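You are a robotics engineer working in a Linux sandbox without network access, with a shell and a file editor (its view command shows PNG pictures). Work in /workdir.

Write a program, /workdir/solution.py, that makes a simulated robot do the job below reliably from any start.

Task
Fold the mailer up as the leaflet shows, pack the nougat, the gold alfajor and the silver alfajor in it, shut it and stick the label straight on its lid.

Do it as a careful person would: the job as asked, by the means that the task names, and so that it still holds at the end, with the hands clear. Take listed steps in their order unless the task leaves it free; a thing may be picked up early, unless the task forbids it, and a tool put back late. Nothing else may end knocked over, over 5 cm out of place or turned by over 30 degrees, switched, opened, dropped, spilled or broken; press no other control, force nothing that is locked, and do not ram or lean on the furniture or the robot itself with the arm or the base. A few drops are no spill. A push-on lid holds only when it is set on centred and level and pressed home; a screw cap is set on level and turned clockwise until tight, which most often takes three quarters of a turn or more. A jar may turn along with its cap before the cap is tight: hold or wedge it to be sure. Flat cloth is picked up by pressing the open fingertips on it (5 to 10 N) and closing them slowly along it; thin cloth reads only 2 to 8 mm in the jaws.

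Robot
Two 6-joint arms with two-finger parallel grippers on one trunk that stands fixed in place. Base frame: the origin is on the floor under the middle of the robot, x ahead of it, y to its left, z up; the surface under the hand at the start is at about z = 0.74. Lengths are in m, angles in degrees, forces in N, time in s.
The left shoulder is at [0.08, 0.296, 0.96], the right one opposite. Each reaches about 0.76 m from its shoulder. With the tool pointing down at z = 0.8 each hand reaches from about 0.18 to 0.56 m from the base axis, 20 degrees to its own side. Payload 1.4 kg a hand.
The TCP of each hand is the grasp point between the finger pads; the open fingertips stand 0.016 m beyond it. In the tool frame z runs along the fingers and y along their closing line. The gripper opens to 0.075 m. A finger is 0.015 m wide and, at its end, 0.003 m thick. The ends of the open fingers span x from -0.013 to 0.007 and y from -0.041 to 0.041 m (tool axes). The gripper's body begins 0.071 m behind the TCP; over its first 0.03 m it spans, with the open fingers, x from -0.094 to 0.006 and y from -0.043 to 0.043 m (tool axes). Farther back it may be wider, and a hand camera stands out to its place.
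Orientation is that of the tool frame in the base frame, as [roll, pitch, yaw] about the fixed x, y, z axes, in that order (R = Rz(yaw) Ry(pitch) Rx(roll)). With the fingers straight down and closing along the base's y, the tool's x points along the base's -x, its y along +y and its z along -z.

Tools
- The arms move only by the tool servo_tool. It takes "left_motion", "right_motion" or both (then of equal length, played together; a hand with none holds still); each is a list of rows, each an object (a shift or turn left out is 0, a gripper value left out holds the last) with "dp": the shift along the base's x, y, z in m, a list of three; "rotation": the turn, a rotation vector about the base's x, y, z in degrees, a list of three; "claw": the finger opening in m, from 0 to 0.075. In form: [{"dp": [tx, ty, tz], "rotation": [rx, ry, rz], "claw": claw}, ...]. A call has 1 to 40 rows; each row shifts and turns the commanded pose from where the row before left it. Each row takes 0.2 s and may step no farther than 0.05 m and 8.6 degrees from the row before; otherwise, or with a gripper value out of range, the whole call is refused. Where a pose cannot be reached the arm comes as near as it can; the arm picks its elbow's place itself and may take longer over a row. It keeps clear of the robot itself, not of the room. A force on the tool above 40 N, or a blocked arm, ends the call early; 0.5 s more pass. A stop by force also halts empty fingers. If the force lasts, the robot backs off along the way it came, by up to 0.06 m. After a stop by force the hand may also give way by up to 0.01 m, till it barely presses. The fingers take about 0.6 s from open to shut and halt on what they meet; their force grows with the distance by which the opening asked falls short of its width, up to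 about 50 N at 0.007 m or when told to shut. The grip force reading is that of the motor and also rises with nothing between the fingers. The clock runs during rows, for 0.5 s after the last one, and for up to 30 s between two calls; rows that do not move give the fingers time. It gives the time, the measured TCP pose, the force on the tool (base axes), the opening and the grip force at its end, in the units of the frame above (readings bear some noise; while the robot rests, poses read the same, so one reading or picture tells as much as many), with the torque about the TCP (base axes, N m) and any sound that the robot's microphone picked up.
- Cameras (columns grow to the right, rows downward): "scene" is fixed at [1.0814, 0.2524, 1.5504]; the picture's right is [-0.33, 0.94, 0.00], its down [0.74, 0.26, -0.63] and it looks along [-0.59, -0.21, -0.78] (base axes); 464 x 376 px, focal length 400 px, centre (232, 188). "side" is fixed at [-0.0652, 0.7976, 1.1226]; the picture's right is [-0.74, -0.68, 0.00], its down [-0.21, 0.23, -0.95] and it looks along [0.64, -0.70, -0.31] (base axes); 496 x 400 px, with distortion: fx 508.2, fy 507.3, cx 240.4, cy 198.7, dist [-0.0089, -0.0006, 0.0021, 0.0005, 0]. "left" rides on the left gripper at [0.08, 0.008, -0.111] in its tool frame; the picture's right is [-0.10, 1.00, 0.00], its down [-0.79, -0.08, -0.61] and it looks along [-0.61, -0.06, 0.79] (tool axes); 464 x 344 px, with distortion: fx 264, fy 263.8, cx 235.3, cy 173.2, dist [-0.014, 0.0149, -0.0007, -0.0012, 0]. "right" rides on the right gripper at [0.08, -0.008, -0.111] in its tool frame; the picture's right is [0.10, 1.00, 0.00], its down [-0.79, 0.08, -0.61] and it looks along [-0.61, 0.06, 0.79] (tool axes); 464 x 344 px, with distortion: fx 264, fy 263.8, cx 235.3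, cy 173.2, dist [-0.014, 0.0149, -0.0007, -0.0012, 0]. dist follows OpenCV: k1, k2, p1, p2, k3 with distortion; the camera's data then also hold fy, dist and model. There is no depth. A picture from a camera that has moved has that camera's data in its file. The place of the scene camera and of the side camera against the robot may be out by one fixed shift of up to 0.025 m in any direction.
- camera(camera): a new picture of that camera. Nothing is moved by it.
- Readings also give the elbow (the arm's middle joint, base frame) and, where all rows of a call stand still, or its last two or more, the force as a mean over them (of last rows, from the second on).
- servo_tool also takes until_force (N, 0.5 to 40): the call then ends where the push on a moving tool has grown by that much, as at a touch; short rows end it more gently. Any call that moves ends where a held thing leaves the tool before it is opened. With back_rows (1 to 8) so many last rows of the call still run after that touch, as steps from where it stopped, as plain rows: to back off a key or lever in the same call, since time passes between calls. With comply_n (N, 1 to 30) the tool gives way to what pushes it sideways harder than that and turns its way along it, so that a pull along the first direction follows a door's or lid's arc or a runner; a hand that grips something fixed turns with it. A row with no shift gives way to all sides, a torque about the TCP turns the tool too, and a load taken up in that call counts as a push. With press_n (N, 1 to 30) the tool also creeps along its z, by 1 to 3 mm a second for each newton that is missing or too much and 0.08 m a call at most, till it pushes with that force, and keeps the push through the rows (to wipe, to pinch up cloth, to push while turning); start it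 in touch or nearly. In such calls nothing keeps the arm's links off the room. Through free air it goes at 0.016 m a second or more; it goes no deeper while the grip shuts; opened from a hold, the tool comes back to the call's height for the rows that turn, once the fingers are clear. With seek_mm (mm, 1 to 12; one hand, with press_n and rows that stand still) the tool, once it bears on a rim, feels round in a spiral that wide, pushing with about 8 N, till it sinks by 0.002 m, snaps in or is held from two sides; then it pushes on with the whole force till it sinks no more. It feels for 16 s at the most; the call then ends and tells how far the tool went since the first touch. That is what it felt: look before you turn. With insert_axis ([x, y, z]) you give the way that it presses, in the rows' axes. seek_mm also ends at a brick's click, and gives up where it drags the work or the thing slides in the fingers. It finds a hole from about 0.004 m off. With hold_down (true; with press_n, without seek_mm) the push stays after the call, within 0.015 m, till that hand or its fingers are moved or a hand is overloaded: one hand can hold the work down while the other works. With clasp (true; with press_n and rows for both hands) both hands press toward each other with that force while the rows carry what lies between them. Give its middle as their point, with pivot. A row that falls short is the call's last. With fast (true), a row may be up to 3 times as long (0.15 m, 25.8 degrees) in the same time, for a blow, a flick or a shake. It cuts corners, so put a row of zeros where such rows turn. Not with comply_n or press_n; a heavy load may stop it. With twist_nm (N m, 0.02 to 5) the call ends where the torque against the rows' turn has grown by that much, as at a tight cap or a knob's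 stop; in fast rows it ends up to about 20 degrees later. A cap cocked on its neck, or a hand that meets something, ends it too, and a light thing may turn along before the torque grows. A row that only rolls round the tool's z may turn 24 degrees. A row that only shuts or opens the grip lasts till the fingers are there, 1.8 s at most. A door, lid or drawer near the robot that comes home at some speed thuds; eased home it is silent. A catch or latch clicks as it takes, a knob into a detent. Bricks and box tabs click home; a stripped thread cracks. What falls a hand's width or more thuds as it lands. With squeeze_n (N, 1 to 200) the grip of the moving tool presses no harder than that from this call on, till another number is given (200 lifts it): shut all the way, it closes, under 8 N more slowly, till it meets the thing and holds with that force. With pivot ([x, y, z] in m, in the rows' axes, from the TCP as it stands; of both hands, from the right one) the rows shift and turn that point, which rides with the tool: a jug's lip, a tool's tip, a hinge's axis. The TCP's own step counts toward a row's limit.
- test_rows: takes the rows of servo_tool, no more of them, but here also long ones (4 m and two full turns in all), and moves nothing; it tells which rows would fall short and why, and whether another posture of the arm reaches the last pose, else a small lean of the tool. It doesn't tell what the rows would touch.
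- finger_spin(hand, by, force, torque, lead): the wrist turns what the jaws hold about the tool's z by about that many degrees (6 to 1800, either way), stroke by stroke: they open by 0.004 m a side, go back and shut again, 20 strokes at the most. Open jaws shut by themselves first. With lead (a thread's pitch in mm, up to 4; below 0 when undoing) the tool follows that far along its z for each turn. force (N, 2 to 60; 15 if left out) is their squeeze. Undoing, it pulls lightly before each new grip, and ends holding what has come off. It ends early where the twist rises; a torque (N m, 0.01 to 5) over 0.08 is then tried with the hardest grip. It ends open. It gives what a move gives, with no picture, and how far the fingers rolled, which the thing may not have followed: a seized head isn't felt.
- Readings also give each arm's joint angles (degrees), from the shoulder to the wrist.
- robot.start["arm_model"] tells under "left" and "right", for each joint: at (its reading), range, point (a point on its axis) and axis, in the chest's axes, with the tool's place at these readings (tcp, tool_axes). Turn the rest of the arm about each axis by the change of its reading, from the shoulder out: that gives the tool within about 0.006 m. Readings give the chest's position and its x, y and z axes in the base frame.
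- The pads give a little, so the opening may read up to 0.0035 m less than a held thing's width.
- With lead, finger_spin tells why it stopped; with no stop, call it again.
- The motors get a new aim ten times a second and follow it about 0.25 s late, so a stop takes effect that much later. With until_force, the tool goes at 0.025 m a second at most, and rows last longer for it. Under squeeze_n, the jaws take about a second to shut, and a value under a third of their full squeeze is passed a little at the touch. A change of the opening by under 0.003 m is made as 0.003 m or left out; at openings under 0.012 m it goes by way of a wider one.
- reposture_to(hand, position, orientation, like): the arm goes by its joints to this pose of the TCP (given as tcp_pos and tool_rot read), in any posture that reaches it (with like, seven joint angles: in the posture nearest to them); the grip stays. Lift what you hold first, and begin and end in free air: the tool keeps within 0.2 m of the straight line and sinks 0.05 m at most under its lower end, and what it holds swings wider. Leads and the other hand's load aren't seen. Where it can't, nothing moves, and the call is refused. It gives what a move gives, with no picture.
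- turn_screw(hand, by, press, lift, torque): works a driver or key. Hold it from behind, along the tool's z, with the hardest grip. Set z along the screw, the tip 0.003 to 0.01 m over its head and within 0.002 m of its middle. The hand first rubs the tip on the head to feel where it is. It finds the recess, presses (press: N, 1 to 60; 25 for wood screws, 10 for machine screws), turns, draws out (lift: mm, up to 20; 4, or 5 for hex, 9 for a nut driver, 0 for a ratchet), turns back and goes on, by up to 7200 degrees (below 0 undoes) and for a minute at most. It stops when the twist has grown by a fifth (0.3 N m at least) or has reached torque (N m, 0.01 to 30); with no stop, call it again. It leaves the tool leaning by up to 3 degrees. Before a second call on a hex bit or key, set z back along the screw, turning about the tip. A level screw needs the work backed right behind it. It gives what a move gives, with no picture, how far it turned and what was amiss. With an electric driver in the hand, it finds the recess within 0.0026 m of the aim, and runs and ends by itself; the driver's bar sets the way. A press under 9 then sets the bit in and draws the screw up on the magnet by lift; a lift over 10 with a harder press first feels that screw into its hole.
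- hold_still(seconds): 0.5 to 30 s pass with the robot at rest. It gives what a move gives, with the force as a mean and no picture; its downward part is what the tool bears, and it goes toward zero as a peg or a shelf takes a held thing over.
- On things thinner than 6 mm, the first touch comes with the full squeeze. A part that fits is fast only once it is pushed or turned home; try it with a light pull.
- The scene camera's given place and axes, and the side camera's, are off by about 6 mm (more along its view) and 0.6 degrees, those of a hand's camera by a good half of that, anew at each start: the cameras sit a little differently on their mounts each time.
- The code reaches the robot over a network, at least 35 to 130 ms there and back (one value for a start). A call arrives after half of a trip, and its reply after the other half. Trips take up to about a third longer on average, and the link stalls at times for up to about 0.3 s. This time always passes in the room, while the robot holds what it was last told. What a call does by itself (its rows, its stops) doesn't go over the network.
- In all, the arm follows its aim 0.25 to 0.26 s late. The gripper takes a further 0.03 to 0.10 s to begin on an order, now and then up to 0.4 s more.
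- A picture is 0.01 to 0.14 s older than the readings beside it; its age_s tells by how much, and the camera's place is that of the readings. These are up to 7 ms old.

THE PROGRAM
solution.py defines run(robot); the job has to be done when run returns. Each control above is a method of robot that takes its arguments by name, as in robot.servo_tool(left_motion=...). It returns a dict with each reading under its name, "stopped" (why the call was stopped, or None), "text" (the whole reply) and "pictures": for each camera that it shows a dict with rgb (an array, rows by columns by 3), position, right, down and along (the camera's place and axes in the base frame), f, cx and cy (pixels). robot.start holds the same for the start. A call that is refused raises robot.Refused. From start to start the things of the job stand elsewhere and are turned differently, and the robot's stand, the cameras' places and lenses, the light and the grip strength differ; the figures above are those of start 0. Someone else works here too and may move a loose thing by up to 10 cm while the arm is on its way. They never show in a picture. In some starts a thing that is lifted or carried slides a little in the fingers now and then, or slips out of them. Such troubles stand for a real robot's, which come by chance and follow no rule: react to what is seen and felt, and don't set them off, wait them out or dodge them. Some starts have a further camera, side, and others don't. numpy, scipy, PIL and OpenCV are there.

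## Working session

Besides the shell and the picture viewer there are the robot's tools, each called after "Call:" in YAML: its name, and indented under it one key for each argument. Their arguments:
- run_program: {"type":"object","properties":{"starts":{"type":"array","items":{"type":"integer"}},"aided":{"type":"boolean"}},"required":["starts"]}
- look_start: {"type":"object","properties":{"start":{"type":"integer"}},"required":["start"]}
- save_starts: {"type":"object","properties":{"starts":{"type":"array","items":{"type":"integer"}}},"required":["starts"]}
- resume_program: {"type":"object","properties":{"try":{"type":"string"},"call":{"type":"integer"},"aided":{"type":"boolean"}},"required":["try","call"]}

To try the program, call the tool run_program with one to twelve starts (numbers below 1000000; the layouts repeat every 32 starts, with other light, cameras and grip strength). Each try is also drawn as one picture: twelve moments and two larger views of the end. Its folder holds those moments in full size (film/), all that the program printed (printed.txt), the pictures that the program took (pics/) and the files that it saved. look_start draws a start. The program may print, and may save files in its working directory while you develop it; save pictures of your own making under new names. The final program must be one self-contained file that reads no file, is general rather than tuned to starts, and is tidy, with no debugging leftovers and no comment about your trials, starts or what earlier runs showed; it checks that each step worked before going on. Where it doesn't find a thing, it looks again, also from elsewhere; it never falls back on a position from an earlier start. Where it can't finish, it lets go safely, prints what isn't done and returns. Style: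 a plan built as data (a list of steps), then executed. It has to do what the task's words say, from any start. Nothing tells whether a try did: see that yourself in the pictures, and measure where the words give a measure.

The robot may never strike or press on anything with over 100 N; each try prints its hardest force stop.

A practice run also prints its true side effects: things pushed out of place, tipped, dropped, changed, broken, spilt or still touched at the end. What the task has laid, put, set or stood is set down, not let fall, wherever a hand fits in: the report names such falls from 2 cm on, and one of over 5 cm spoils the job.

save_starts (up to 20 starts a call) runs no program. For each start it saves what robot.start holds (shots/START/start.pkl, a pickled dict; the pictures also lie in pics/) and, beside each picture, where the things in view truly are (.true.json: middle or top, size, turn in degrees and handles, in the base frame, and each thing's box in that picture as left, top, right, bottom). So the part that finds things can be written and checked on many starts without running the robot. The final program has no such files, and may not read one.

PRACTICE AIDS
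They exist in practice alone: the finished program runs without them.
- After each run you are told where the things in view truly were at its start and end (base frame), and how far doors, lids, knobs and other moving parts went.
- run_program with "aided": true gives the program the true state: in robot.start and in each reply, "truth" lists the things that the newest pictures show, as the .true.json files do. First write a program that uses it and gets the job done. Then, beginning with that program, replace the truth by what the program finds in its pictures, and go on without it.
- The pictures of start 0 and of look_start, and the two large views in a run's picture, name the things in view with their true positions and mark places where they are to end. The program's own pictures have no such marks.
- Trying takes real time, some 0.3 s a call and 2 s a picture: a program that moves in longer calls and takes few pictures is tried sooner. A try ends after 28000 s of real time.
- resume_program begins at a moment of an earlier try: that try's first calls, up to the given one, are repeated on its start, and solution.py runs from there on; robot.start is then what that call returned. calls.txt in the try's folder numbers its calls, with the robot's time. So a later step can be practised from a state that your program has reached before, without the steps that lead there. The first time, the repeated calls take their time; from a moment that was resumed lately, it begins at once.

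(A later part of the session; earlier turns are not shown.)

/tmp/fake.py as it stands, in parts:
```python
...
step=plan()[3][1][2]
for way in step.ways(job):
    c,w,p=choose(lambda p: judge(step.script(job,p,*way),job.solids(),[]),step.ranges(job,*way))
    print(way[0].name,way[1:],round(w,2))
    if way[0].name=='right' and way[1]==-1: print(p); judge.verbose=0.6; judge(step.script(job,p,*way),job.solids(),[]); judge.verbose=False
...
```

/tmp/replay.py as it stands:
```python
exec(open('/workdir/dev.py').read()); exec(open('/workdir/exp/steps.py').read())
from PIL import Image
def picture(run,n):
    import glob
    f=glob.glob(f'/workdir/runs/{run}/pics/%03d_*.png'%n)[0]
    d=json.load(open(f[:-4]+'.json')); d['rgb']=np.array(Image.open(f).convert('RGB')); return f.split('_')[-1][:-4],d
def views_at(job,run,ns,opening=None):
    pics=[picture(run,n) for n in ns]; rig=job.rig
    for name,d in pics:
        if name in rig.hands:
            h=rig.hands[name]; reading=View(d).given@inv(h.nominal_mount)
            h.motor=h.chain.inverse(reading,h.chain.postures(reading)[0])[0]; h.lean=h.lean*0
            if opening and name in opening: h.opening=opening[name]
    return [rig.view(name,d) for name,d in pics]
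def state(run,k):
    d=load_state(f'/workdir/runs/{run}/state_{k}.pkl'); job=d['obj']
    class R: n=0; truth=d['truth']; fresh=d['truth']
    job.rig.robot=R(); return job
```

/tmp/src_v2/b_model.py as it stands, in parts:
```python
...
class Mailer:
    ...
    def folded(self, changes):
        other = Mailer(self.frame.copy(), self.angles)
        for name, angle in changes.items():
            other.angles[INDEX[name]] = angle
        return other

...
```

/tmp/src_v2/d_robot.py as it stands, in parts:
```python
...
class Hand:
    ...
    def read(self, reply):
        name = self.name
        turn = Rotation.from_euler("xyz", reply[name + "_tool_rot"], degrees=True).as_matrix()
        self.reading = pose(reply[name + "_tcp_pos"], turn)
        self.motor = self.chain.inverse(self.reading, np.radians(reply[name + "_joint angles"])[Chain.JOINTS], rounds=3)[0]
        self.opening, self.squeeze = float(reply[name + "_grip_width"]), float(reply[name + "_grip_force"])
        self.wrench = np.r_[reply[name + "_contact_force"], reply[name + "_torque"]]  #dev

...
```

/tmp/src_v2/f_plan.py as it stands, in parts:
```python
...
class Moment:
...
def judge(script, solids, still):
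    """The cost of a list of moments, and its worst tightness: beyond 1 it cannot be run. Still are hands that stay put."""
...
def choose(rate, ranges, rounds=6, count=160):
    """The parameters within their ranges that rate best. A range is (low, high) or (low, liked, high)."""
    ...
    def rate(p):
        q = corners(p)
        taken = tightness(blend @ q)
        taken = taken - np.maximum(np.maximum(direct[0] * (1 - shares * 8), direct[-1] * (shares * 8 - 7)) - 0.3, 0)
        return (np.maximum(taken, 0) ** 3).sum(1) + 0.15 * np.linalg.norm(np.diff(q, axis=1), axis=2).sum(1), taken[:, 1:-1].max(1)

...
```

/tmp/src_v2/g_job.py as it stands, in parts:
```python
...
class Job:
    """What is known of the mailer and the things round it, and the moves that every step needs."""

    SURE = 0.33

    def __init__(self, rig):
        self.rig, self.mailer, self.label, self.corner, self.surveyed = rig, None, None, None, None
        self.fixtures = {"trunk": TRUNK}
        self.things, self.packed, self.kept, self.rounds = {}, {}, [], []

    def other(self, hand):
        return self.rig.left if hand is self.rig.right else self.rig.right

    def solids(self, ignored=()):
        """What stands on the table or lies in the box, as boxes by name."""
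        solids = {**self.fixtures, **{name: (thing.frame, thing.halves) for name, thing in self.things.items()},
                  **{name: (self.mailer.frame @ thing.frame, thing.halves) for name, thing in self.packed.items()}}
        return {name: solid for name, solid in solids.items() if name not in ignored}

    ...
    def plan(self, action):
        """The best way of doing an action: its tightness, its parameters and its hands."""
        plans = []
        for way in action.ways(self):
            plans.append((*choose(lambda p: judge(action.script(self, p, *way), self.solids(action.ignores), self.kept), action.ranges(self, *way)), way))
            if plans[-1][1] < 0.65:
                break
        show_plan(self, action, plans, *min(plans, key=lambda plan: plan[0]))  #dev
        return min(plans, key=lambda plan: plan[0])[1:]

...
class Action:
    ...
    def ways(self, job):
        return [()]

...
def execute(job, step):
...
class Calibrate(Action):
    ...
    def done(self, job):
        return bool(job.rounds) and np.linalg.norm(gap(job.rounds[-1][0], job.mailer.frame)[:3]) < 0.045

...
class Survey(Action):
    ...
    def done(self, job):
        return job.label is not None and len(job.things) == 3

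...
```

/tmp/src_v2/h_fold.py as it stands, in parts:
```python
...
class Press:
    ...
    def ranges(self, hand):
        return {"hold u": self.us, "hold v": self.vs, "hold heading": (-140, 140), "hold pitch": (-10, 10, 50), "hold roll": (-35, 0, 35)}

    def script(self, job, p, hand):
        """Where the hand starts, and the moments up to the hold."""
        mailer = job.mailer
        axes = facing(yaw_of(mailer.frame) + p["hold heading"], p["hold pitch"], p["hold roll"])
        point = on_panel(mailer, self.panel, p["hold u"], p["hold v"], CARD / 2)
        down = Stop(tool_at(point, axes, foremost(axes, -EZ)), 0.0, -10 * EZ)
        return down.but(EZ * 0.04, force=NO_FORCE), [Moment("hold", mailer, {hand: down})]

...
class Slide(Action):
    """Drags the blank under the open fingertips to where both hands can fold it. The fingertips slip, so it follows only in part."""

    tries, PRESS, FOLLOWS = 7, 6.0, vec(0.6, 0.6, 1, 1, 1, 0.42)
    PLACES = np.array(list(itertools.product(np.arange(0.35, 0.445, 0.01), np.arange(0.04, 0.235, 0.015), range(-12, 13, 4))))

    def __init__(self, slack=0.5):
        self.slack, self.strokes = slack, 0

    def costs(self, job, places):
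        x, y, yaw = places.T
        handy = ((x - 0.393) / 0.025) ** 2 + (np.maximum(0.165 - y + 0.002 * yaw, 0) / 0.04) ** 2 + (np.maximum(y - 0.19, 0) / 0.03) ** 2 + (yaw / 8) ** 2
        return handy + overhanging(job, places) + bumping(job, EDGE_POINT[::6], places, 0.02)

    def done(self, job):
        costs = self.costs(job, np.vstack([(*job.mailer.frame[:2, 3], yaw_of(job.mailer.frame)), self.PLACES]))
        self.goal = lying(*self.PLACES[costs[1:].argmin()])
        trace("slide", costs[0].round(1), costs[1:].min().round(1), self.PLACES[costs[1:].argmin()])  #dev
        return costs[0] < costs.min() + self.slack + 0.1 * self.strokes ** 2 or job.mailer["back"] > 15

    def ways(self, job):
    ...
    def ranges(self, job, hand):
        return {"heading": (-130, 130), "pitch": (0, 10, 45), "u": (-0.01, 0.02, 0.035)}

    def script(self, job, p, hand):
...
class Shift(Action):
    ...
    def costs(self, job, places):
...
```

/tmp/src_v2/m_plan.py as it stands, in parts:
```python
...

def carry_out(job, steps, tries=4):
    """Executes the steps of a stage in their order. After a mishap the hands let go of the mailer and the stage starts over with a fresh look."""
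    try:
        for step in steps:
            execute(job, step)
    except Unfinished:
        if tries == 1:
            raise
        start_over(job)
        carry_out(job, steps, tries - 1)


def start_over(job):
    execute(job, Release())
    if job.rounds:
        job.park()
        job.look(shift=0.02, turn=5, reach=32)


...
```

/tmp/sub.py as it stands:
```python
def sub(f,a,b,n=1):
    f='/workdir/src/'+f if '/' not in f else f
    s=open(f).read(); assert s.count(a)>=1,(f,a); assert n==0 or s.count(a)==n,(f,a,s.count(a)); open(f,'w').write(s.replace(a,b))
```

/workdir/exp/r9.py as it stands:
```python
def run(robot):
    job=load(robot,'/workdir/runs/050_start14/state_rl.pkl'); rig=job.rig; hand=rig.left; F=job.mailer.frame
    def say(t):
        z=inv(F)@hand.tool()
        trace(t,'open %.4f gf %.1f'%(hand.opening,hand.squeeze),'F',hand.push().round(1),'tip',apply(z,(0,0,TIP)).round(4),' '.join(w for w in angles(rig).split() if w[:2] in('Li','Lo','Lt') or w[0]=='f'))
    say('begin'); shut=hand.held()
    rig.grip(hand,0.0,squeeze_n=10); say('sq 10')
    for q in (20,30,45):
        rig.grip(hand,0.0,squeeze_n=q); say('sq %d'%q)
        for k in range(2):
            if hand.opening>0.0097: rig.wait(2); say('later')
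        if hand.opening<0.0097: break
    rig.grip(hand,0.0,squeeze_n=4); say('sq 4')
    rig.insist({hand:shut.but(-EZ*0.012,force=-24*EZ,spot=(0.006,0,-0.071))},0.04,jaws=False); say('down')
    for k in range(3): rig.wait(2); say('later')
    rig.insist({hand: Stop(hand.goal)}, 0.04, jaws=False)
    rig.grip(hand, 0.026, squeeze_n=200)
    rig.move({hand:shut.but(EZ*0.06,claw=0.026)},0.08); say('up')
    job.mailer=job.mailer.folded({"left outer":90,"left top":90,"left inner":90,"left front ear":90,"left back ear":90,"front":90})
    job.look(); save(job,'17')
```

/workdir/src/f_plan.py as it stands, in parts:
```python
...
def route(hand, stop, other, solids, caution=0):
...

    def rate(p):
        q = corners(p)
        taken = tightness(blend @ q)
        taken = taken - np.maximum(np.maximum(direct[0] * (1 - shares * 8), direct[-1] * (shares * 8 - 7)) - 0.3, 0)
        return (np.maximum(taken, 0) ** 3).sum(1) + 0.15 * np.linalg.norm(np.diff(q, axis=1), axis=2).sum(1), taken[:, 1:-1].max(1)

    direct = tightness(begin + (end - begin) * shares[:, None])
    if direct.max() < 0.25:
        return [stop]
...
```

View /workdir/v/a.png

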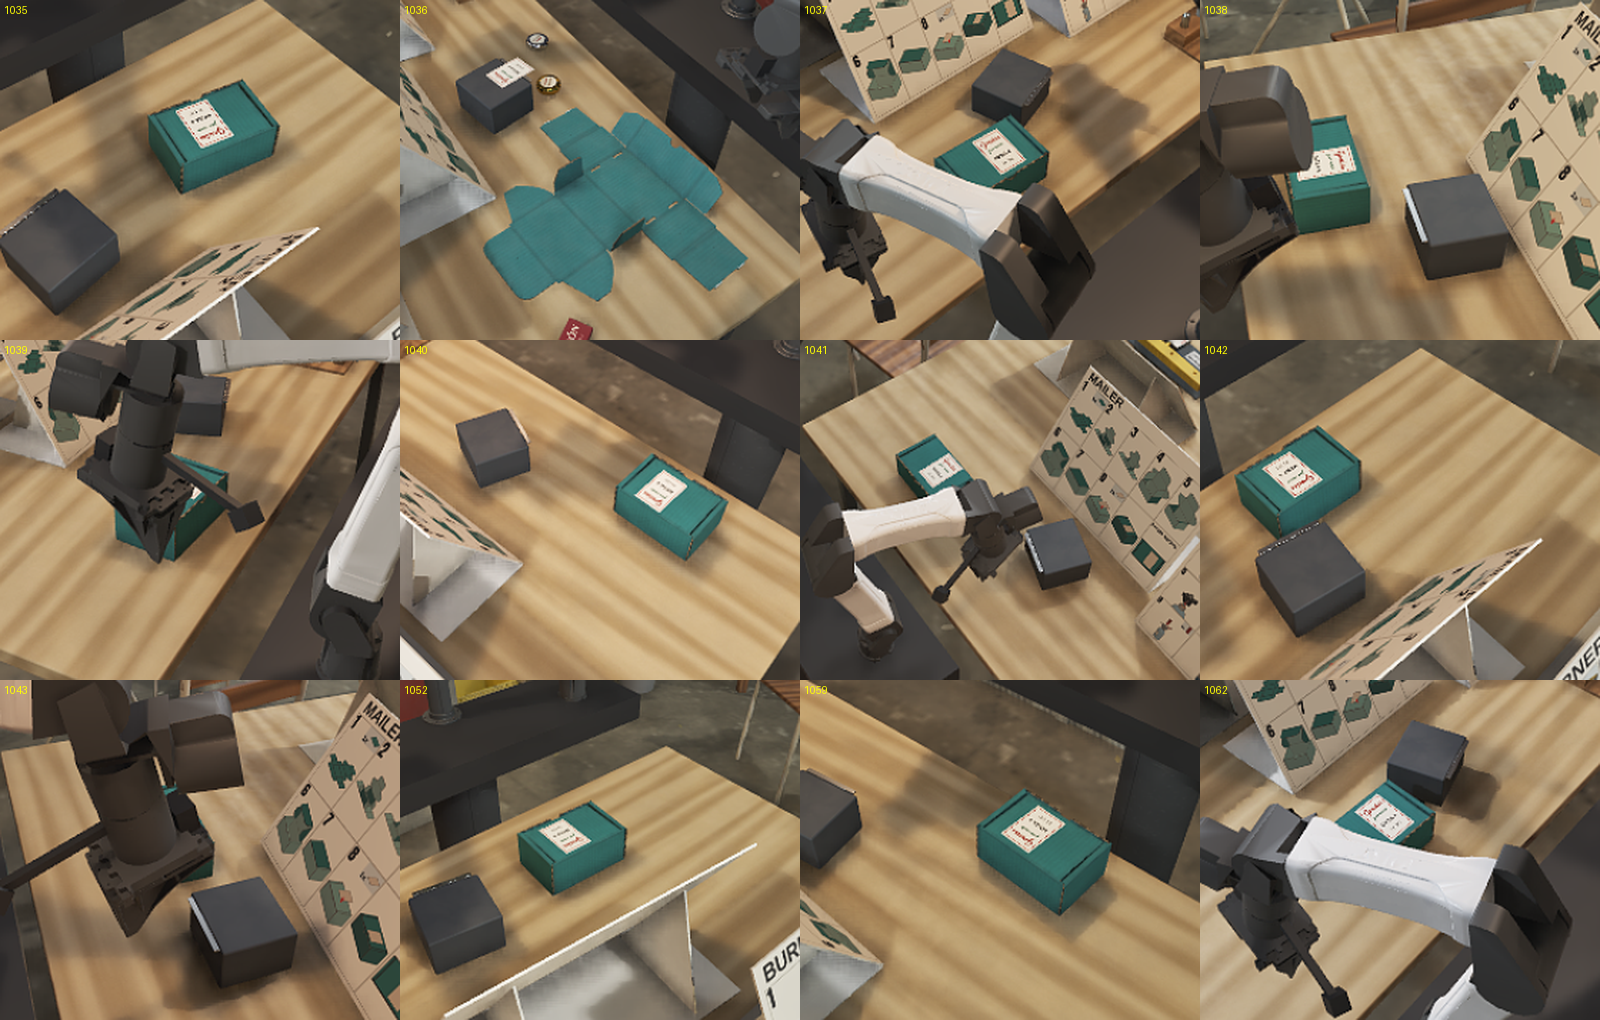

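```bash
cd /workdir; sed -i 's/print(way\[0\].name,way\[1:\],round(w,2))/print(way[0].name,way[1:],"worst",round(w,2),"cost",round(c,2))/' /tmp/fake.py; time python3 /tmp/fake.py 2>&1 | grep -v "  key" | tail -30
```

```text
right [(251, 268), (209, 234), (188, 230), (237, 273), (190, 235)]
calibration [1.5 0.9 1.4 1.5 2.3 1.2 1.8 3.2 1.4 1.4] [-1.4 -0.9  1.5  1.3 -0.9 -2.9] [ 1.8  0.2 -0.2 -1.7  0.3 -3.3] [-0.0098  0.0102  0.0001  0.0228]
scene [(403, 429)]
[('left', array([-1.4, -0.9,  1.5,  1.3, -0.9, -2.9])), ('right', array([ 1.8,  0.2, -0.2, -1.7,  0.3, -3.3]))] [0.4402 0.226  0.7415] 35
find label 0.85 [ 0.476 -0.122  0.815] 13
find nougat 0.59 [0.646 0.423 0.756] 34
find gold alfajor 0.57 [ 0.393 -0.114  0.758] 0
find silver alfajor 0.75 [ 0.338 -0.266  0.758] 0
bounds [0.235 0.52 ] [0.645 0.125]
58
[0.3901 0.2056 0.7415]
left [(254, 277), (253, 274), (252, 266), (243, 260), (127, 167)]
right [(154, 168), (76, 82), (140, 168), (198, 228), (131, 164)]
calibration [2.  1.1 2.  1.3 2.2 1.9 2.3 2.7 1.6 1.1 2.1 1.  1.4 1.1 1.3 1.  1.9 1.5 1.9] [-1.7 -0.4  1.3  1.  -0.9 -3. ] [ 2.1  0.6 -0.9 -1.4  0.3 -3.3] [-0.0102  0.0125  0.0002  0.0247 -0.0001  0.0023  0.0002  0.0038]
scene [(324, 336)]
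[('left', array([-1.7, -0.4,  1.3,  1. , -0.9, -3. ])), ('right', array([ 2.1,  0.6, -0.9, -1.4,  0.3, -3.3]))] [0.39   0.2079 0.7415] 113
[0.3883 0.2196 0.7415] 7.483829507501899 {'front': 48, 'left back ear': 82, 'right back ear': 84} 0.8789407313997478
right (1, 22) worst 2.44 cost 102.36
right (-1, 22) worst 1.0 cost 6.43
{'u': np.float64(-0.105), 'v': np.float64(-0.012984133121532099), 'aim': np.float64(62.27744551003143)}
left (1, 22) worst 1.45 cost 4.06
left (-1, 22) worst 1.53 cost 5.44
right (1, 32) worst 2.44 cost 96.8
right (-1, 32) worst 1.0 cost 5.51
{'u': np.float64(-0.10496821146878395), 'v': np.float64(-0.012733120691347643), 'aim': np.float64(62.22637665945389)}
left (1, 32) worst 1.42 cost 3.82
left (-1, 32) worst 1.57 cost 4.89
left [-148.  -88.    2.  -88.    2. -118.] [173. 118. 175.  88. 178. 118.]
right [-148.  -88.    2.  -88.    2. -118.] [173. 118. 175.  88. 178. 118.]
[0.0001, 0.0001, 0.9601]
real	0m21.275s
user	0m24.574s
sys	0m0.462s
```

```bash
cd /workdir; ls runs | awk -F_start '{a[$1]=a[$1]" "$2"("$2%32")"} END{for(k in a) print k":"a[k]}' | sort | tail -14; grep -n "job.plan(\|self.plan(\|1\.4\b" src/*.py; grep -n "def show_plan" -A8 exp/*.py devhead.py dev.py 2>/dev/null | head -30; cat final.sh
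```

```text
073: 160(0) 162(2) 168(8) 173(13) 183(23) 190(30)
074: 14(14)
075: 192(0) 193(1) 194(2) 195(3) 197(5) 198(6) 201(9) 202(10) 203(11) 205(13) 215(23) 222(30)
076: 192(0) 195(3) 198(6) 201(9) 203(11) 205(13) 215(23) 222(30) 229(5) 243(19) 251(27) 255(31)
077: 168(8) 194(2) 198(6) 203(11) 222(30) 243(19)
078: 256(0) 258(2) 259(3) 262(6) 264(8) 267(11) 269(13) 275(19) 277(21) 279(23) 286(30) 287(31)
079: 19(19) 23(23) 30(30) 40(8) 55(23) 62(30) 72(8) 8(8) 87(23)
080: 151(23) 183(23) 19(19) 215(23) 23(23) 51(19) 55(23) 87(23)
081: 1012(20) 1013(21) 1014(22) 1015(23) 1016(24) 1017(25) 1018(26) 1019(27) 1020(28) 1021(29) 1022(30) 1023(31)
082: 1020(28)
083: 1020(28) 1024(0) 1025(1) 1026(2) 1027(3) 1028(4) 1029(5) 1030(6) 1031(7) 1032(8) 1033(9) 1034(10)
084: 1027(3) 11(11) 131(3) 3(3) 35(3) 43(11) 67(3) 99(3)
085: 1027(3) 1031(7) 131(3) 163(3) 195(3) 198(6) 222(30) 277(21) 3(3) 35(3) 67(3) 99(3)
086: 1035(11) 1036(12) 1037(13) 1038(14) 1039(15) 1040(16) 1041(17) 1042(18) 1043(19) 1052(28) 1059(3) 1062(6)
src/g_job.py:185:            worst, p, way = self.plan(action)
src/g_job.py:186:            if worst > 1.4:
src/g_job.py:187:                worst, p, way = self.plan(action)
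src/g_job.py:188:            if worst > 1.4:
src/i_pack.py:29:        handy = self.name not in job.things or job.plan(Pick(self.name, self.side))[0] < min(0.7 + 0.2 * self.misses, 1.25)
devhead.py:74:def show_plan(job,action,plans,cost,worst,p,way):
devhead.py-75-    if QUIET: return
devhead.py-76-    trace('PLAN',type(action).__name__,getattr(action,'panel',getattr(action,'name','')),[getattr(w,'name',w) for w in way],'cost %.2f worst %.2f'%(cost,worst),len(plans),' '.join('%s=%.3g'%kv for kv in p.items()),'call',getattr(job.rig.robot,'n',0))
devhead.py-77-    if worst>0.97:
devhead.py-78-        judge.verbose=max(0.7,worst-0.05); judge(action.script(job,p,*way),job.solids(action.ignores),job.kept); judge.verbose=False
devhead.py-79-def true_fixtures(job,T):
devhead.py-80-    job.to_mine=X=job.mailer.frame@inv(true_pose(T['mailer']))
devhead.py-81-    for n in ('label feeder','label','nougat','gold alfajor','silver alfajor'):
devhead.py-82-        if n in T:
#!/bin/bash
# final.sh : the program without development lines
cd /workdir; cat src/*.py | grep -v '#dev$' | python3 -c "
import sys,re
s=sys.stdin.read(); s=re.sub(r'\n{4,}','\n\n\n',s); sys.stdout.write(s)" > solution.py
python3 - <<'PY'
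import ast,builtins,re
s=open('/workdir/solution.py').read(); t=ast.parse(s)
names=[n for n in ast.walk(t) if isinstance(n,ast.Name)]
stored={n.id for n in names if not isinstance(n.ctx,ast.Load)}|{a.arg for n in ast.walk(t) if isinstance(n,ast.arguments) for a in n.args+n.kwonlyargs+[x for x in (n.vararg,n.kwarg) if x]}
defs={n.name for n in ast.walk(t) if isinstance(n,(ast.FunctionDef,ast.ClassDef))}
imps={(a.asname or a.name) for n in ast.walk(t) if isinstance(n,(ast.Import,ast.ImportFrom)) for a in n.names}
exc={n.name for n in ast.walk(t) if isinstance(n,ast.ExceptHandler)}
loaded={n.id for n in names if isinstance(n.ctx,ast.Load)}; attrs={n.attr for n in ast.walk(t) if isinstance(n,ast.Attribute) and isinstance(n.ctx,ast.Load)}
print('undefined',loaded-stored-defs-imps-exc-set(dir(builtins)))
print('unused',sorted((defs|imps|stored)-loaded-attrs-{'run','__init__','__getitem__','_'}))
print('unread attrs',sorted({n.attr for n in ast.walk(t) if isinstance(n,ast.Attribute) and isinstance(n.ctx,ast.Store)}-attrs))
for f in ast.walk(t):
    if isinstance(f,ast.FunctionDef):
        st={n.id for n in ast.walk(f) if isinstance(n,ast.Name) and isinstance(n.ctx,ast.Store)}; ld={n.id for n in ast.walk(f) if isinstance(n,ast.Name) and isinstance(n.ctx,ast.Load)}
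        if st-ld-{'_'}: print('local unused',f.name,st-ld-{'_'})
print(len(s.split('\n')),'lines', 'dev' in re.findall(r'#(\w+)',s))
PY
```

```bash
cd /workdir; sed -n 420,600p src/h_fold.py; cat src/i_pack.py
```

```text
                rig.grip(hand, 0.016)
                rig.grip(hand, 0.0, squeeze_n=4)
                presses += 1
            show_move(job, "sq %.4f %.0f" % (hand.opening, hand.squeeze), [hand])  #dev
            if 0.007 < hand.opening < 0.0108 and hand.squeeze < 15:
                self.press_home(job, hand, stop_of(script, "down", hand).but(-EZ * 0.012, spot=(0.006, 0, -0.071)), clicks)
                presses += 1
            rig.move({hand: Stop(hand.goal)}, 0.04, again=1, jaws=False)
            if hand.opening < 0.007 or presses > 4 or presses and rig.clicks > clicks:
                break
            rig.move({hand: stop_of(script, "roll", hand)}, 0.04, again=1)
        self.clicked = rig.clicks > clicks
        rig.grip(hand, 0.026, squeeze_n=200)
        job.play(script, "leave", 0.08)
        job.mailer = script[-1].mailer if self.clicked else job.mailer.folded(dict.fromkeys(self.parts[:3], 45))
        job.look({} if self.clicked else dict.fromkeys(self.parts[:3], range(0, 95, 15)), shift=0.01, turn=3, reach=24)

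    def press_home(self, job, hand, down, clicks):
        """The ears give way only slowly, so the push is kept up till the click and for a while after it."""
        rig = job.rig
        for force in (24, 22, 19):
            if rig.move({hand: down.but(force=-force * EZ)}, 0.04, jaws=False):
                break
        for seconds in range(3, 33, 3):
            rig.wait(3.0)
            show_move(job, "press %.0f %s" % (hand.squeeze, hand.wrench[:3]), [hand])  #dev
            if rig.clicks > clicks:
                rig.wait(min(8.0 + 2 * seconds, 30.0))
                show_move(job, "home", [hand])  #dev
                return


class Hold(Action):
    """One hand keeps the side strip pressed down, if that still lies flat."""

    def __init__(self, side, press):
        self.side, self.press = side, press

    def done(self, job):
        return job.rig.hands[self.side] in job.kept or job.mailer[self.side + " outer"] > 10

    def ways(self, job):
        return [(job.rig.hands[self.side],)]

    def ranges(self, job, hand):
        return self.press.ranges(hand)

    def script(self, job, p, hand):
        start, hold = self.press.script(job, p, hand)
        return [Moment("start", job.mailer, {hand: start}), *hold, Moment("later", job.mailer.folded({"back": 90}), hold[-1].stops)]

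    def run(self, job, script, hand):
        self.press.take(job, script, hand)
        job.kept.append(hand)


class Release(Action):
    """The named hands let go of the mailer."""

    def __init__(self, names="right left"):
        self.names = names

    def done(self, job):
        return not set(hands_for(job, self.names)) & set(job.kept)

    def perform(self, job):
        hand, rig = next(hand for hand in hands_for(job, self.names) if hand in job.kept), job.rig
        job.kept.remove(hand)
        rig.move({hand: Stop(hand.goal)}, 0.05)
        rig.grip(hand, hand.opening + 0.016, squeeze_n=200)
        rig.move({hand: Stop(hand.goal).but(EZ * 0.06)}, 0.08)
        show_move(job, "release", [hand])  #dev
        job.look({"back": range(50, 95, 8)})


class Keep(Action):
    """One hand pinches a finished side wall and keeps the mailer pressed down, clear of the folds that are to come."""

    def __init__(self, names="right left", us=(-0.025, -0.005, 0.015), pitches=(10, 30, 50), later=()):
        self.names, self.us, self.pitches, self.later = names, us, pitches, later

    def done(self, job):
        return bool(job.kept)

    def ways(self, job):
        return [(hand,) for hand in hands_for(job, self.names)]

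    def ranges(self, job, hand):
        """A creased wing hangs over the wall, so the pinch is then a shallower one that comes from the front."""
        if job.mailer[hand.name + " wing"] > 20:
            return {"u": (-0.034, -0.015), "pitch": (35, 60), "height": (0.05, 0.05, 0.058), "before": (0.03, 0.03)}
        return {"u": self.us, "pitch": self.pitches, "height": (0.042, 0.042), "before": (0, 0)}

    def script(self, job, p, hand):
        frame, axes = job.mailer.frame, facing(0, p["pitch"])
        point = np.stack(np.broadcast_arrays(p["u"], hand.side * (HALF_WIDTH - 0.0034), p["height"]), -1)
        foot = turned(np.swapaxes(axes, -1, -2), scaled(p["height"], -EZ)) + EZ * TIP
        around = Stop(frame @ tool_at(point, axes, EZ * TIP), 0.03, touch=Roll(hand.name).parts, spot=foot)
        keeping = {hand: around.but(claw=0.009, force=-10 * EZ)}
        return [Moment("start", job.mailer, {hand: around.but(EZ * 0.055 - scaled(p["before"], frame[:3, 0]))}), Moment("around", job.mailer, {hand: around}),
                Moment("keep", job.mailer, keeping), *(Moment("later", job.mailer.folded(folds), keeping) for folds in self.later)]

    def run(self, job, script, hand):
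        job.play(script, "start around", 0.08)
        job.rig.grip(hand, 0.0, squeeze_n=13)
        job.play(script, "keep", 0.05, jaws=False)
        trace("  keep", hand.opening, hand.squeeze)  #dev
        job.kept.append(hand)
        if not 0.006 < hand.opening < 0.013:
            execute(job, Release(hand.name))
            job.look(shift=0.015, turn=4, reach=32)


class Shift(Action):
    """The hand that keeps hold takes the mailer as near to a liked place (x, y, yaw) as the table's edges and the things on it allow.
    Wanted is a thing and a side: that arm's way to it is left free."""

    tries = 2
    PLACES = np.array(list(itertools.product(np.arange(0.37, 0.455, 0.01), np.arange(-0.03, 0.195, 0.01), range(-10, 5, 3))))

    def __init__(self, liked=(0.425, 0.01, -4), wanted=(None, None), slack=1.0):
        self.liked, self.wanted, self.slack = liked, wanted, slack

    def costs(self, job, places):
        (name, side), frames, panels = self.wanted, lying(*places.T), Mailer(np.eye(4), job.mailer.angles).poses()[EDGE_OWNER]
        outline = (turned(panels[:, :3, :3], EDGE_POINT) + panels[:, :3, 3])[::6]
        # A label near the robot can be gripped only from the side, and laying it so takes more room.
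        liked = self.liked + EX * 0.8 * max(0.4 - job.label[0, 3], 0)
        cost = (((places - liked) / (0.02, 0.025, 5)) ** 2).sum(1) + overhanging(job, places) + bumping(job, outline[outline[:, 2] < 0.03], places, 0.035)
        if name in job.things:
            way = np.linspace(job.things[name].frame[:3, 3], job.rig.hands[side].chain.points[0], 30)[:18]
            clear = cKDTree(outline[:, :2]).query(((way - frames[:, None, :3, 3]) @ frames[:, :3, :3])[..., :2])[0].min(1)
            cost += (np.maximum(0.08 - clear, 0) / 0.015) ** 2
        return cost

    def gain(self, job):
        """Chooses the goal, and tells how much better it is than the present place."""
        costs = self.costs(job, np.vstack([(*job.mailer.frame[:2, 3], yaw_of(job.mailer.frame)), self.PLACES]))
        self.goal = lying(*self.PLACES[costs[1:].argmin()])
        trace("shift", costs[0].round(1), costs[1:].min().round(1), self.PLACES[costs[1:].argmin()])  #dev
        return costs[0] - costs.min()

    def done(self, job):
        return self.gain(job) < self.slack

    def perform(self, job):
        hand, motion = job.kept[0], self.goal @ inv(job.mailer.frame)
        held, before = hand.held(), hand.tool()
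        light = held.but(force=NO_FORCE)
        job.rig.move({hand: [light, light.but(EZ * 0.003), light.carried(motion).but(EZ * 0.003), light.carried(motion), held.carried(motion)]}, 0.08, jaws=False)
        job.follow(hand.tool() @ inv(before))
        job.look(shift=0.015, turn=4, reach=32)


class Move(Action):
    """Takes hold of the box, shifts it and lets go, if its place is much worse than it could be."""

    tries = 2

    def __init__(self, shift):
        self.shift = shift

    def done(self, job):
        return self.shift.gain(job) < 7

    def perform(self, job):
        for step in (Keep(), self.shift, Release()):
            execute(job, step)


# ---------------------------------------------------------------- packing

GENTLE = 3.5
HEEL = vec(0.007, 0, TIP)


def grasp(hand, thing, centre, turn, pitch):
    """The stop with the open jaws round a thing, if that lay at this centre."""
    heading = bearing(hand, centre) + turn
    axes = facing(heading if thing.round else heading + wrap(yaw_of(thing.frame) - heading, 180), pitch)
    tool = tool_at(centre, axes, vec(-0.002, 0, TIP - 0.004))
    tool[..., 2, 3] = tool_at(EZ * (TABLE + 0.003), axes, HEEL)[..., 2, 3]
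    return Stop(tool, min(0.075, 2 * thing.halves[1] + 0.024), touch=("table",))


class Drag(Action):
    """Draws a thing that the jaws cannot get at to a better place, with a fingertip on its top or hooked behind it.
    After a miss it tries the other way and a little deeper."""

    tries, PRESS, FAR, FARTHEST = 6, 3.5, 0.66, 0.753
    WAYS = np.array([rot(EZ, turn) @ EX * length for turn in range(0, 360, 15) for length in (0.04, 0.08, 0.12, 0.17)])

    def __init__(self, name, side):
        self.name, self.side, self.ignores, self.misses = name, side, (name,), 0

    def done(self, job):
        handy = self.name not in job.things or job.plan(Pick(self.name, self.side))[0] < min(0.7 + 0.2 * self.misses, 1.25)
        self.misses *= not handy
        return handy

    def ways(self, job):
        """The shifts that leave the thing best within reach and clear of all else."""
        hand, thing, solids = job.rig.hands[self.side], job.things[self.name], job.solids(self.ignores)
        path = thing.frame[:3, 3] + np.multiply.outer(np.linspace(0, 1, 6), self.WAYS)
        clear = distances(path, {**solids, **solids_of(job.mailer)}).min(-1) - thing.halves[0]
        reach = np.linalg.norm((path[-1] - hand.chain.points[0])[:, :2], axis=1)
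        tight = judge([Moment("later", job.mailer, {hand: grasp(hand, thing, path[-1], np.arange(-100, 101, 20)[:, None], 31)})], solids, ())[1].min(0)
        cost = ((reach - 0.43) / 0.15) ** 2 + 6 * np.minimum(tight, 3) + 5 * np.linalg.norm(self.WAYS, axis=1) + (np.maximum(0.06 - job.inside(path[-1]), 0) / 0.01) ** 2
        cost += (np.maximum(0.06 - clear[-1], 0) / 0.03) ** 2 + 100 * (clear < np.minimum(clear[0], 0.015) - 0.001).any(0)
        hooked = (np.linalg.norm((thing.frame[:3, 3] - hand.chain.points[0])[:2]) > self.FAR) != self.misses % 2
        behind = np.array([np.linalg.norm((self.rim(thing, -way, 0.011) - hand.chain.points[0])[:2]) for way in self.WAYS])
        best, sideways = np.argsort(cost)[:3], np.argsort(cost + 50 * (behind > self.FARTHEST))[:2]
        return [(hand, self.WAYS[k], hook) for hook in (hooked, not hooked) for k in dict.fromkeys([*best, *sideways] if hook else best)]

    def ranges(self, job, hand, way, hook):
        """A fingertip that leans far over has no hold on a level top."""
        return {"turn": (-100, 100), "lean": (10, 35, 64 if hook else 43), "ahead": (0, 0, 1)}

    def rim(self, thing, way, beyond):
        """The point at the height of a thing's top that lies so far beyond its rim, this way from its middle."""
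        radius = thing.halves[0] if thing.round else 1 / np.max(np.abs(unit(way) @ thing.frame[:3, :2]) / thing.halves[:2])
        return apply(thing.frame, EZ * thing.halves[2]) + scaled(radius + beyond, unit(way))

    def look(self, job):
        job.find(self.name)

    def script(self, job, p, hand, way, hook):
        thing = job.things[self.name]
        middle = apply(thing.frame, EZ * thing.halves[2])
        if hook:
            top = self.rim(thing, -way, 0.011 - 0.005 * p["ahead"]) - EZ * 0.007
        else:
            top = middle + scaled(p["ahead"], self.rim(thing, way, -0.011) - middle) - EZ * 0.0025 * min(self.misses, 3)
        axes = rot(rot(EZ, bearing(hand, middle)) @ EY, -p["lean"]) @ facing(bearing(hand, middle) + p["turn"])
        down = Stop(tool_at(top, axes, foremost(axes, -EZ)), 0.0, -self.PRESS * EZ, ("table",))
        pulling = down.but(force=self.PRESS * (0.5 * unit(way) - EZ))
        there = pulling.but(way)
        stops = [("start", down.but(EZ * 0.055, force=NO_FORCE)), ("near", down.but(EZ * 0.015, force=NO_FORCE)), ("press", down.but(force=NO_FORCE)),
                 ("press", down), ("drag", pulling), ("drag", pulling.but(way / 2)), ("drag", there),
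                 ("leave", there.but(force=NO_FORCE)), ("leave", there.but(EZ * 0.06, force=NO_FORCE))]
        return [Moment(phase, job.mailer, {hand: stop}) for phase, stop in stops]

    def run(self, job, script, hand, way, hook):
        before = job.things[self.name].frame
        job.play(script, "near", 0.08)
        job.rig.settle([hand], 0.0015, 2)
        job.play(script, "press", 0.02)
        job.play(script, "drag", 0.04)
        job.play(script, "leave", 0.08)
        job.things[self.name].frame = pose(way / 2) @ before
        job.find(self.name)
        self.misses += gap(before, job.things[self.name].frame)[:3] @ unit(way) < 0.35 * np.linalg.norm(way)


class Pick(Action):
    """Takes a thing off the table with a gentle grip. A touch of the table tells how much higher the hand is than it reads,
    and so how much farther along the line of sight the thing lies."""

    tries = 3

    def __init__(self, name, side):
        self.name, self.side, self.ignores = name, side, (name,)

    def done(self, job):
        return self.name not in job.things

    def ways(self, job):
        return [(job.rig.hands[self.side],)]

    def ranges(self, job, hand):
        return {"turn": (-110, 110), "pitch": (24, 34, 38)}

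    def look(self, job):
        job.find(self.name)

    def script(self, job, p, hand):
        thing = job.things[self.name]
        around = grasp(hand, thing, thing.frame[:3, 3], p["turn"], p["pitch"])
        held = around.but(claw=2 * thing.halves[1])
        stops = [("start", around.but(EZ * 0.06)), ("near", around.but(EZ * 0.022)), ("around", around), ("lift", held.but(EZ * 0.01)), ("lift", held.but(EZ * 0.1))]
        return [Moment(phase, job.mailer, {hand: stop}) for phase, stop in stops]

    def run(self, job, script, hand):
        thing, rig, around = job.things[self.name], job.rig, stop_of(script, "around", hand)
        sight = thing.frame[:3, 3] - (hand.tool() @ hand.mount)[:3, 3]
        job.play(script, "near", 0.08)
        rig.settle([hand], 0.0015, 2)
        rig.move({hand: [around, around.but(-EZ * 0.004, force=-3 * EZ)]}, 0.04)
        farther = sight / sight[2] * np.clip(apply(hand.tool(), HEEL)[2] - TABLE, -0.012, 0.008)
        show_move(job, "felt %s" % (1000 * farther).round(), [hand])  #dev
        rig.move({hand: [around.but(EZ * farther[2]), around.but(farther)]}, 0.03)
        rig.settle([hand], 0.002, 2)
        show_move(job, "around", [hand])  #dev
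        rig.grip(hand, 0.0, squeeze_n=GENTLE)
        grip = inv(hand.tool()) @ pose(farther) @ thing.frame
        grip[1, 3] = 0
        trace("  opening", hand.opening, hand.squeeze)  #dev
        if thing.fits(hand.opening) and not job.play(script, "lift", 0.08, jaws=False):
            rig.wait(2.0)
        if thing.fits(hand.opening):
            hand.carries, hand.grip = job.things.pop(self.name), grip
        else:
            rig.grip(hand, 0.075, squeeze_n=200)
            rig.move({hand: script[0].stops[hand]}, 0.08)


class Put(Action):
    """Sets the thing that a hand carries down in the box."""

    def __init__(self, name, side, place):
        self.name, self.side, self.place = name, side, pose((*place, 0))

    def done(self, job):
        return self.name in job.packed

    def ways(self, job):
        return [(job.rig.hands[self.side],)]

    def ranges(self, job, hand):
        taken = math.degrees(math.acos(-hand.grip[2, 2]))
        return {"heading": (-20, 0, 20) if hand.carries.round else (-4, 0, 4), "pitch": (taken - 8, taken, taken + 8), "roll": (-10, 0, 10)}

    def script(self, job, p, hand):
        thing, frame = hand.carries, job.mailer.frame
        axes, place = facing(yaw_of(frame) + p["heading"], p["pitch"], p["roll"]), job.rest(thing, self.place)[:3, 3]
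        slanted = np.abs((axes @ hand.grip[:3, :3])[..., 2, :]) @ thing.halves - thing.halves[2]
        tool = tool_at(apply(frame, place) + scaled(slanted + 0.002, EZ), axes, hand.grip[:3, 3])
        down = Stop(tool, 2 * thing.halves[1], touch=("base", *job.packed))
        loose, out = down.but(claw=down.claw + 0.008), apply(frame, (-0.01, 0.5 * place[1], 0.115)) - apply(frame, place)
        stops = [("start", down.but(out)), ("down", down.but(EZ * 0.05)), ("down", down.but(EZ * 0.012)), ("set", down), ("open", loose),
                 ("leave", loose.but(EZ * 0.025)), ("leave", loose.but(out))]
        return [Moment(phase, job.mailer, {hand: stop}) for phase, stop in stops]

    def run(self, job, script, hand):
        done = job.play(script, "down", 0.06, jaws=False)
        job.check_grip(hand, done)
        job.rig.settle([hand], 0.0015, 2)
        job.play(script, "set", 0.03, jaws=False)
        job.packed[self.name], hand.carries = Thing(self.name, job.rest(hand.carries, inv(job.mailer.frame) @ hand.tool() @ hand.grip)), None
        job.rig.grip(hand, stop_of(script, "open", hand).claw, squeeze_n=200)
        job.play(script, "leave", 0.06)
```

```bash
cd /workdir; python3 - <<'E'
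exec(open('/tmp/sub.py').read())
sub('g_job.py','    SURE = 0.33\n','    SURE, TIGHTEST = 0.33, 1.4\n')
sub('g_job.py','        self.things, self.packed, self.kept, self.rounds = {}, {}, [], []\n','        self.things, self.packed, self.kept, self.rounds, self.mishaps = {}, {}, [], [], 0\n')
sub('g_job.py','''        plans = []
        for way in action.ways(self):
            plans.append((*choose(lambda p: judge(action.script(self, p, *way), self.solids(action.ignores), self.kept), action.ranges(self, *way)), way))
''','''        def rate(p):
            cost, worst = judge(action.script(self, p, *way), self.solids(action.ignores), self.kept)
            return cost + 50 * (worst > self.TIGHTEST), worst

        plans = []
        for way in action.ways(self):
            plans.append((*choose(rate, action.ranges(self, *way)), way))
''')
sub('g_job.py','''            if worst > 1.4:
                worst, p, way = self.plan(action)
            if worst > 1.4:
''','''            if worst > self.TIGHTEST:
                worst, p, way = self.plan(action)
            if worst > self.TIGHTEST:
''')
sub('h_fold.py','''        return costs[0] < costs.min() + self.slack + 0.1 * self.strokes ** 2 or job.mailer["back"] > 15
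''','''        slack = self.slack if job.mishaps < 2 else 0.3
        return costs[0] < costs.min() + slack + 0.1 * self.strokes ** 2 or job.mailer["back"] > 15
''')
sub('h_fold.py','''    """Drags the blank under the open fingertips to where both hands can fold it. The fingertips slip, so it follows only in part."""
''','''    """Drags the blank under the open fingertips to where both hands can fold it. The fingertips slip, so it follows only in part.
    After repeated mishaps only the best place will do."""
''')
sub('m_plan.py','''def carry_out(job, steps, tries=4):''','''def carry_out(job, steps, mishaps=0):''')
sub('m_plan.py','''    try:
        for step in steps:
            execute(job, step)
    except Unfinished:
        if tries == 1:
            raise
        start_over(job)
        carry_out(job, steps, tries - 1)
''','''    job.mishaps = mishaps
    try:
        for step in steps:
            execute(job, step)
    except Unfinished:
        if mishaps == 3:
            raise
        start_over(job)
        carry_out(job, steps, mishaps + 1)
''')
E
grep -n "tightness: beyond" src/*.py; head -5 dev.py
python3 - <<'E'
s=open('/tmp/fake.py').read()
s=s[:s.index("for way in step.ways(job):")]+'''
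for k in range(3):
    w,p,way=job.plan(step); print('front',round(w,2),way[0].name,way[1:])
base=job.mailer
for folds in ({}, {'front':82}, {'front':82,'left front ear':82}, {'front':82,'left front ear':82,'right front ear':82}):
    job.mailer=base.folded(folds)
    for m in (0,2):
        job.mishaps=m; sl=Slide(8); d=sl.done(job); print(folds,m,d)
    w,p,way=job.plan(sl); print('  slide',round(w,2),way[0].name,p)
'''
open('/tmp/fake2.py','w').write(s)
E
./go.sh 60 >/dev/null 2>&1; time python3 /tmp/fake2.py 2>&1 | tail -26; ./final.sh
```

```text
src/f_plan.py:110:    """The cost of a list of moments, and its worst tightness: beyond 1 it cannot be run. Still are hands that stay put."""
import pickle,json,glob,os,sys,time
for f in sorted(glob.glob('/workdir/src/*.py')): exec(compile(open(f).read(),f,'exec'))
exec(open('/workdir/devhead.py').read())
def truth_of(s):
    T={}
scene [(324, 336)]
[('left', array([-1.7, -0.4,  1.3,  1. , -0.9, -3. ])), ('right', array([ 2.1,  0.6, -0.9, -1.4,  0.3, -3.3]))] [0.39   0.2079 0.7415] 113
[0.3883 0.2196 0.7415] 7.483829507501899 {'front': 48, 'left back ear': 82, 'right back ear': 84} 0.8789407313997478
front 1.39 left (1, 32)
front 1.39 left (1, 32)
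front 1.39 left (1, 32)
slide 1.9 0.5 [0.39  0.205 4.   ]
{} 0 True
slide 1.9 0.5 [0.39  0.205 4.   ]
{} 2 False
  slide 0.0 left {'heading': np.float64(1.5688449429653386), 'pitch': np.float64(9.965328305168983), 'u': np.float64(0.020061455422315237)}
slide 1.9 0.5 [0.39  0.205 4.   ]
{'front': 82} 0 True
slide 1.9 0.5 [0.39  0.205 4.   ]
{'front': 82} 2 False
  slide 0.0 left {'heading': np.float64(0.35464670748563387), 'pitch': np.float64(10.03262318462575), 'u': np.float64(0.019948150820548686)}
slide 1.9 0.5 [0.39  0.205 4.   ]
{'front': 82, 'left front ear': 82} 0 True
slide 1.9 0.5 [0.39  0.205 4.   ]
{'front': 82, 'left front ear': 82} 2 False
  slide 0.0 left {'heading': np.float64(-69.02477024851402), 'pitch': np.float64(10.070795850094017), 'u': np.float64(0.01999772006510105)}
slide 1.9 0.5 [0.39  0.205 4.   ]
{'front': 82, 'left front ear': 82, 'right front ear': 82} 0 True
slide 1.9 0.5 [0.39  0.205 4.   ]
{'front': 82, 'left front ear': 82, 'right front ear': 82} 2 False
  slide 0.0 left {'heading': np.float64(30.81465129352752), 'pitch': np.float64(10.031752070647975), 'u': np.float64(0.019954035582796292)}
undefined set()
unused []
unread attrs []
2938 lines False
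real	0m34.968s
user	0m37.984s
sys	0m0.648s
```

```bash
cd /workdir; python3 - <<'E'
s=open('/tmp/fake.py').read()
s=s[:s.index("for way in step.ways(job):")]+'''
w,p,way=job.plan(step); print('front',round(w,2),way[0].name,way[1:],p)
judge.verbose=0.5; judge(step.script(job,p,*way),job.solids(),[]); judge.verbose=False
way=(rig.right,-1,32)
c,w,p=choose(lambda p: judge(step.script(job,p,*way),job.solids(),[]),step.ranges(job,*way)); print(c,w,p)
judge.verbose=0.5; judge(step.script(job,p,*way),job.solids(),[]); judge.verbose=False
'''
open('/tmp/fake2.py','w').write(s)
E
python3 /tmp/fake2.py 2>&1 | tail -22; grep -h "^PLAN\| PLAN" runs/07[5-9]_*/log.txt runs/08*/log.txt 2>/dev/null | python3 -c "
import sys,re,collections
d=collections.defaultdict(list)
for l in sys.stdin:
    m=re.search(r'PLAN (\w+) (.*?) ?(\[.*?\]) cost (\S+) worst (\S+)',l)
    if m: d[m[1]+' '+m[2]].append((float(m[5]),m[3][:30]))
for k,v in sorted(d.items()):
    w=sorted(x[0] for x in v); print(k,len(v),'med',w[len(w)//2],'>1.1:',[x for x in sorted(v) if x[0]>1.1][:14] if k.startswith('Carry') else [x for x in w if x>1.1][:20])
"
```

```text
scene [(403, 429)]
[('left', array([-1.4, -0.9,  1.5,  1.3, -0.9, -2.9])), ('right', array([ 1.8,  0.2, -0.2, -1.7,  0.3, -3.3]))] [0.4402 0.226  0.7415] 35
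find label 0.85 [ 0.476 -0.122  0.815] 13
find nougat 0.59 [0.646 0.423 0.756] 34
find gold alfajor 0.57 [ 0.393 -0.114  0.758] 0
find silver alfajor 0.75 [ 0.338 -0.266  0.758] 0
bounds [0.235 0.52 ] [0.645 0.125]
58
[0.3901 0.2056 0.7415]
left [(254, 277), (253, 274), (252, 266), (243, 260), (127, 167)]
right [(154, 168), (76, 82), (140, 168), (198, 228), (131, 164)]
calibration [2.  1.1 2.  1.3 2.2 1.9 2.3 2.7 1.6 1.1 2.1 1.  1.4 1.1 1.3 1.  1.9 1.5 1.9] [-1.7 -0.4  1.3  1.  -0.9 -3. ] [ 2.1  0.6 -0.9 -1.4  0.3 -3.3] [-0.0102  0.0125  0.0002  0.0247 -0.0001  0.0023  0.0002  0.0038]
scene [(324, 336)]
[('left', array([-1.7, -0.4,  1.3,  1. , -0.9, -3. ])), ('right', array([ 2.1,  0.6, -0.9, -1.4,  0.3, -3.3]))] [0.39   0.2079 0.7415] 113
[0.3883 0.2196 0.7415] 7.483829507501899 {'front': 48, 'left back ear': 82, 'right back ear': 84} 0.8789407313997478
front 1.39 left (1, 32) {'u': np.float64(-0.0860242853107206), 'v': np.float64(0.003341963286259745), 'aim': np.float64(-30.287574778720465)}
  key fold ['left'] [(1.39, 3), (0.0, 0), (0.25, 2)] []
5.485149858798259 1.0114433562590455 {'u': np.float64(-0.105), 'v': np.float64(-0.011835231569239827), 'aim': np.float64(62.417561544811036)}
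  key around ['right'] [(0.0, 0), (0.0, 0), (0.62, 56)] ['r:trunk']
  key fold ['right'] [(0.0, 0), (0.0, 0), (0.64, 55)] ['r:trunk']
  key fold ['right'] [(0.37, 2), (0.0, 0), (1.01, 55)] ['r:trunk']
  key ease ['right'] [(0.0, 0), (0.0, 0), (0.51, 55)] []
Carry front 52 med 0.71 >1.1: [(1.19, "['left', 1, 32]")]
Carry left back ear 163 med 0.29 >1.1: [(1.11, "['left', -1, 0]"), (1.37, "['left', -1, 0]"), (1.43, "['left', -1, 0]"), (1.43, "['left', -1, 0]"), (1.43, "['left', -1, 0]"), (1.44, "['left', -1, 0]"), (1.44, "['left', -1, 0]"), (1.45, "['left', -1, 0]"), (1.45, "['left', -1, 0]"), (1.46, "['left', -1, 0]")]
Carry left front ear 48 med 0.25 >1.1: []
Carry right back ear 62 med 0.25 >1.1: [(1.14, "['left', 1, 32]")]
Carry right front ear 48 med 0.25 >1.1: []
Drag gold alfajor 57 med 0.99 >1.1: [1.11, 1.11, 1.12]
Drag nougat 124 med 0.0 >1.1: []
Drag silver alfajor 9 med 0.1 >1.1: []
Enter  38 med 0.83 >1.1: [1.14, 1.17]
Flap  36 med 0.27 >1.1: []
Hold  52 med 0.0 >1.1: []
Inspect  66 med 0.0 >1.1: []
Keep  116 med 0.42 >1.1: [1.14]
Peel label 76 med 0.52 >1.1: [1.12, 1.28, 1.31, 1.31, 1.31, 1.34, 1.35, 1.36, 1.38, 1.41, 1.41, 1.42, 1.42, 1.44, 1.45, 1.46, 1.48, 1.51, 1.61, 1.62]
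Pick gold alfajor 166 med 0.02 >1.1: [1.12, 1.13, 1.16, 1.18, 1.2]
Pick nougat 197 med 1.03 >1.1: [1.22, 2.66, 2.71, 3.36, 4.23, 4.35, 4.71, 4.72, 4.73, 5.19, 5.58, 5.9, 6.54, 6.59, 6.76, 6.92, 6.98, 7.08, 7.86, 8.01]
Pick silver alfajor 93 med 0.0 >1.1: [1.15, 1.26, 1.29, 1.34, 1.35, 1.38, 1.45, 1.48]
Pry front 170 med 0.09 >1.1: []
Pry left back ear 147 med 0.0 >1.1: []
Pry right back ear 214 med 0.01 >1.1: [1.31, 1.52, 1.52, 1.6, 1.6, 1.62, 1.62, 1.7, 1.7, 1.71, 1.71, 1.72, 1.72]
PryTest right back ear 144 med 0.0 >1.1: []
Put gold alfajor 36 med 0.73 >1.1: []
Put nougat 39 med 0.73 >1.1: []
Put silver alfajor 36 med 0.27 >1.1: []
Roll  155 med 0.9 >1.1: [1.13, 1.14, 1.16, 1.16, 1.31, 1.34, 1.34, 1.45, 1.45, 1.96, 1.96]
Slide  149 med 0.0 >1.1: []
Smooth label 32 med 0.0 >1.1: []
Stick label 32 med 0.26 >1.1: []
Tuck  42 med 0.73 >1.1: [1.17, 6.54, 6.64]
Wings  46 med 0.43 >1.1: [1.79, 1.79, 1.83, 1.83, 2.15, 2.16]
```

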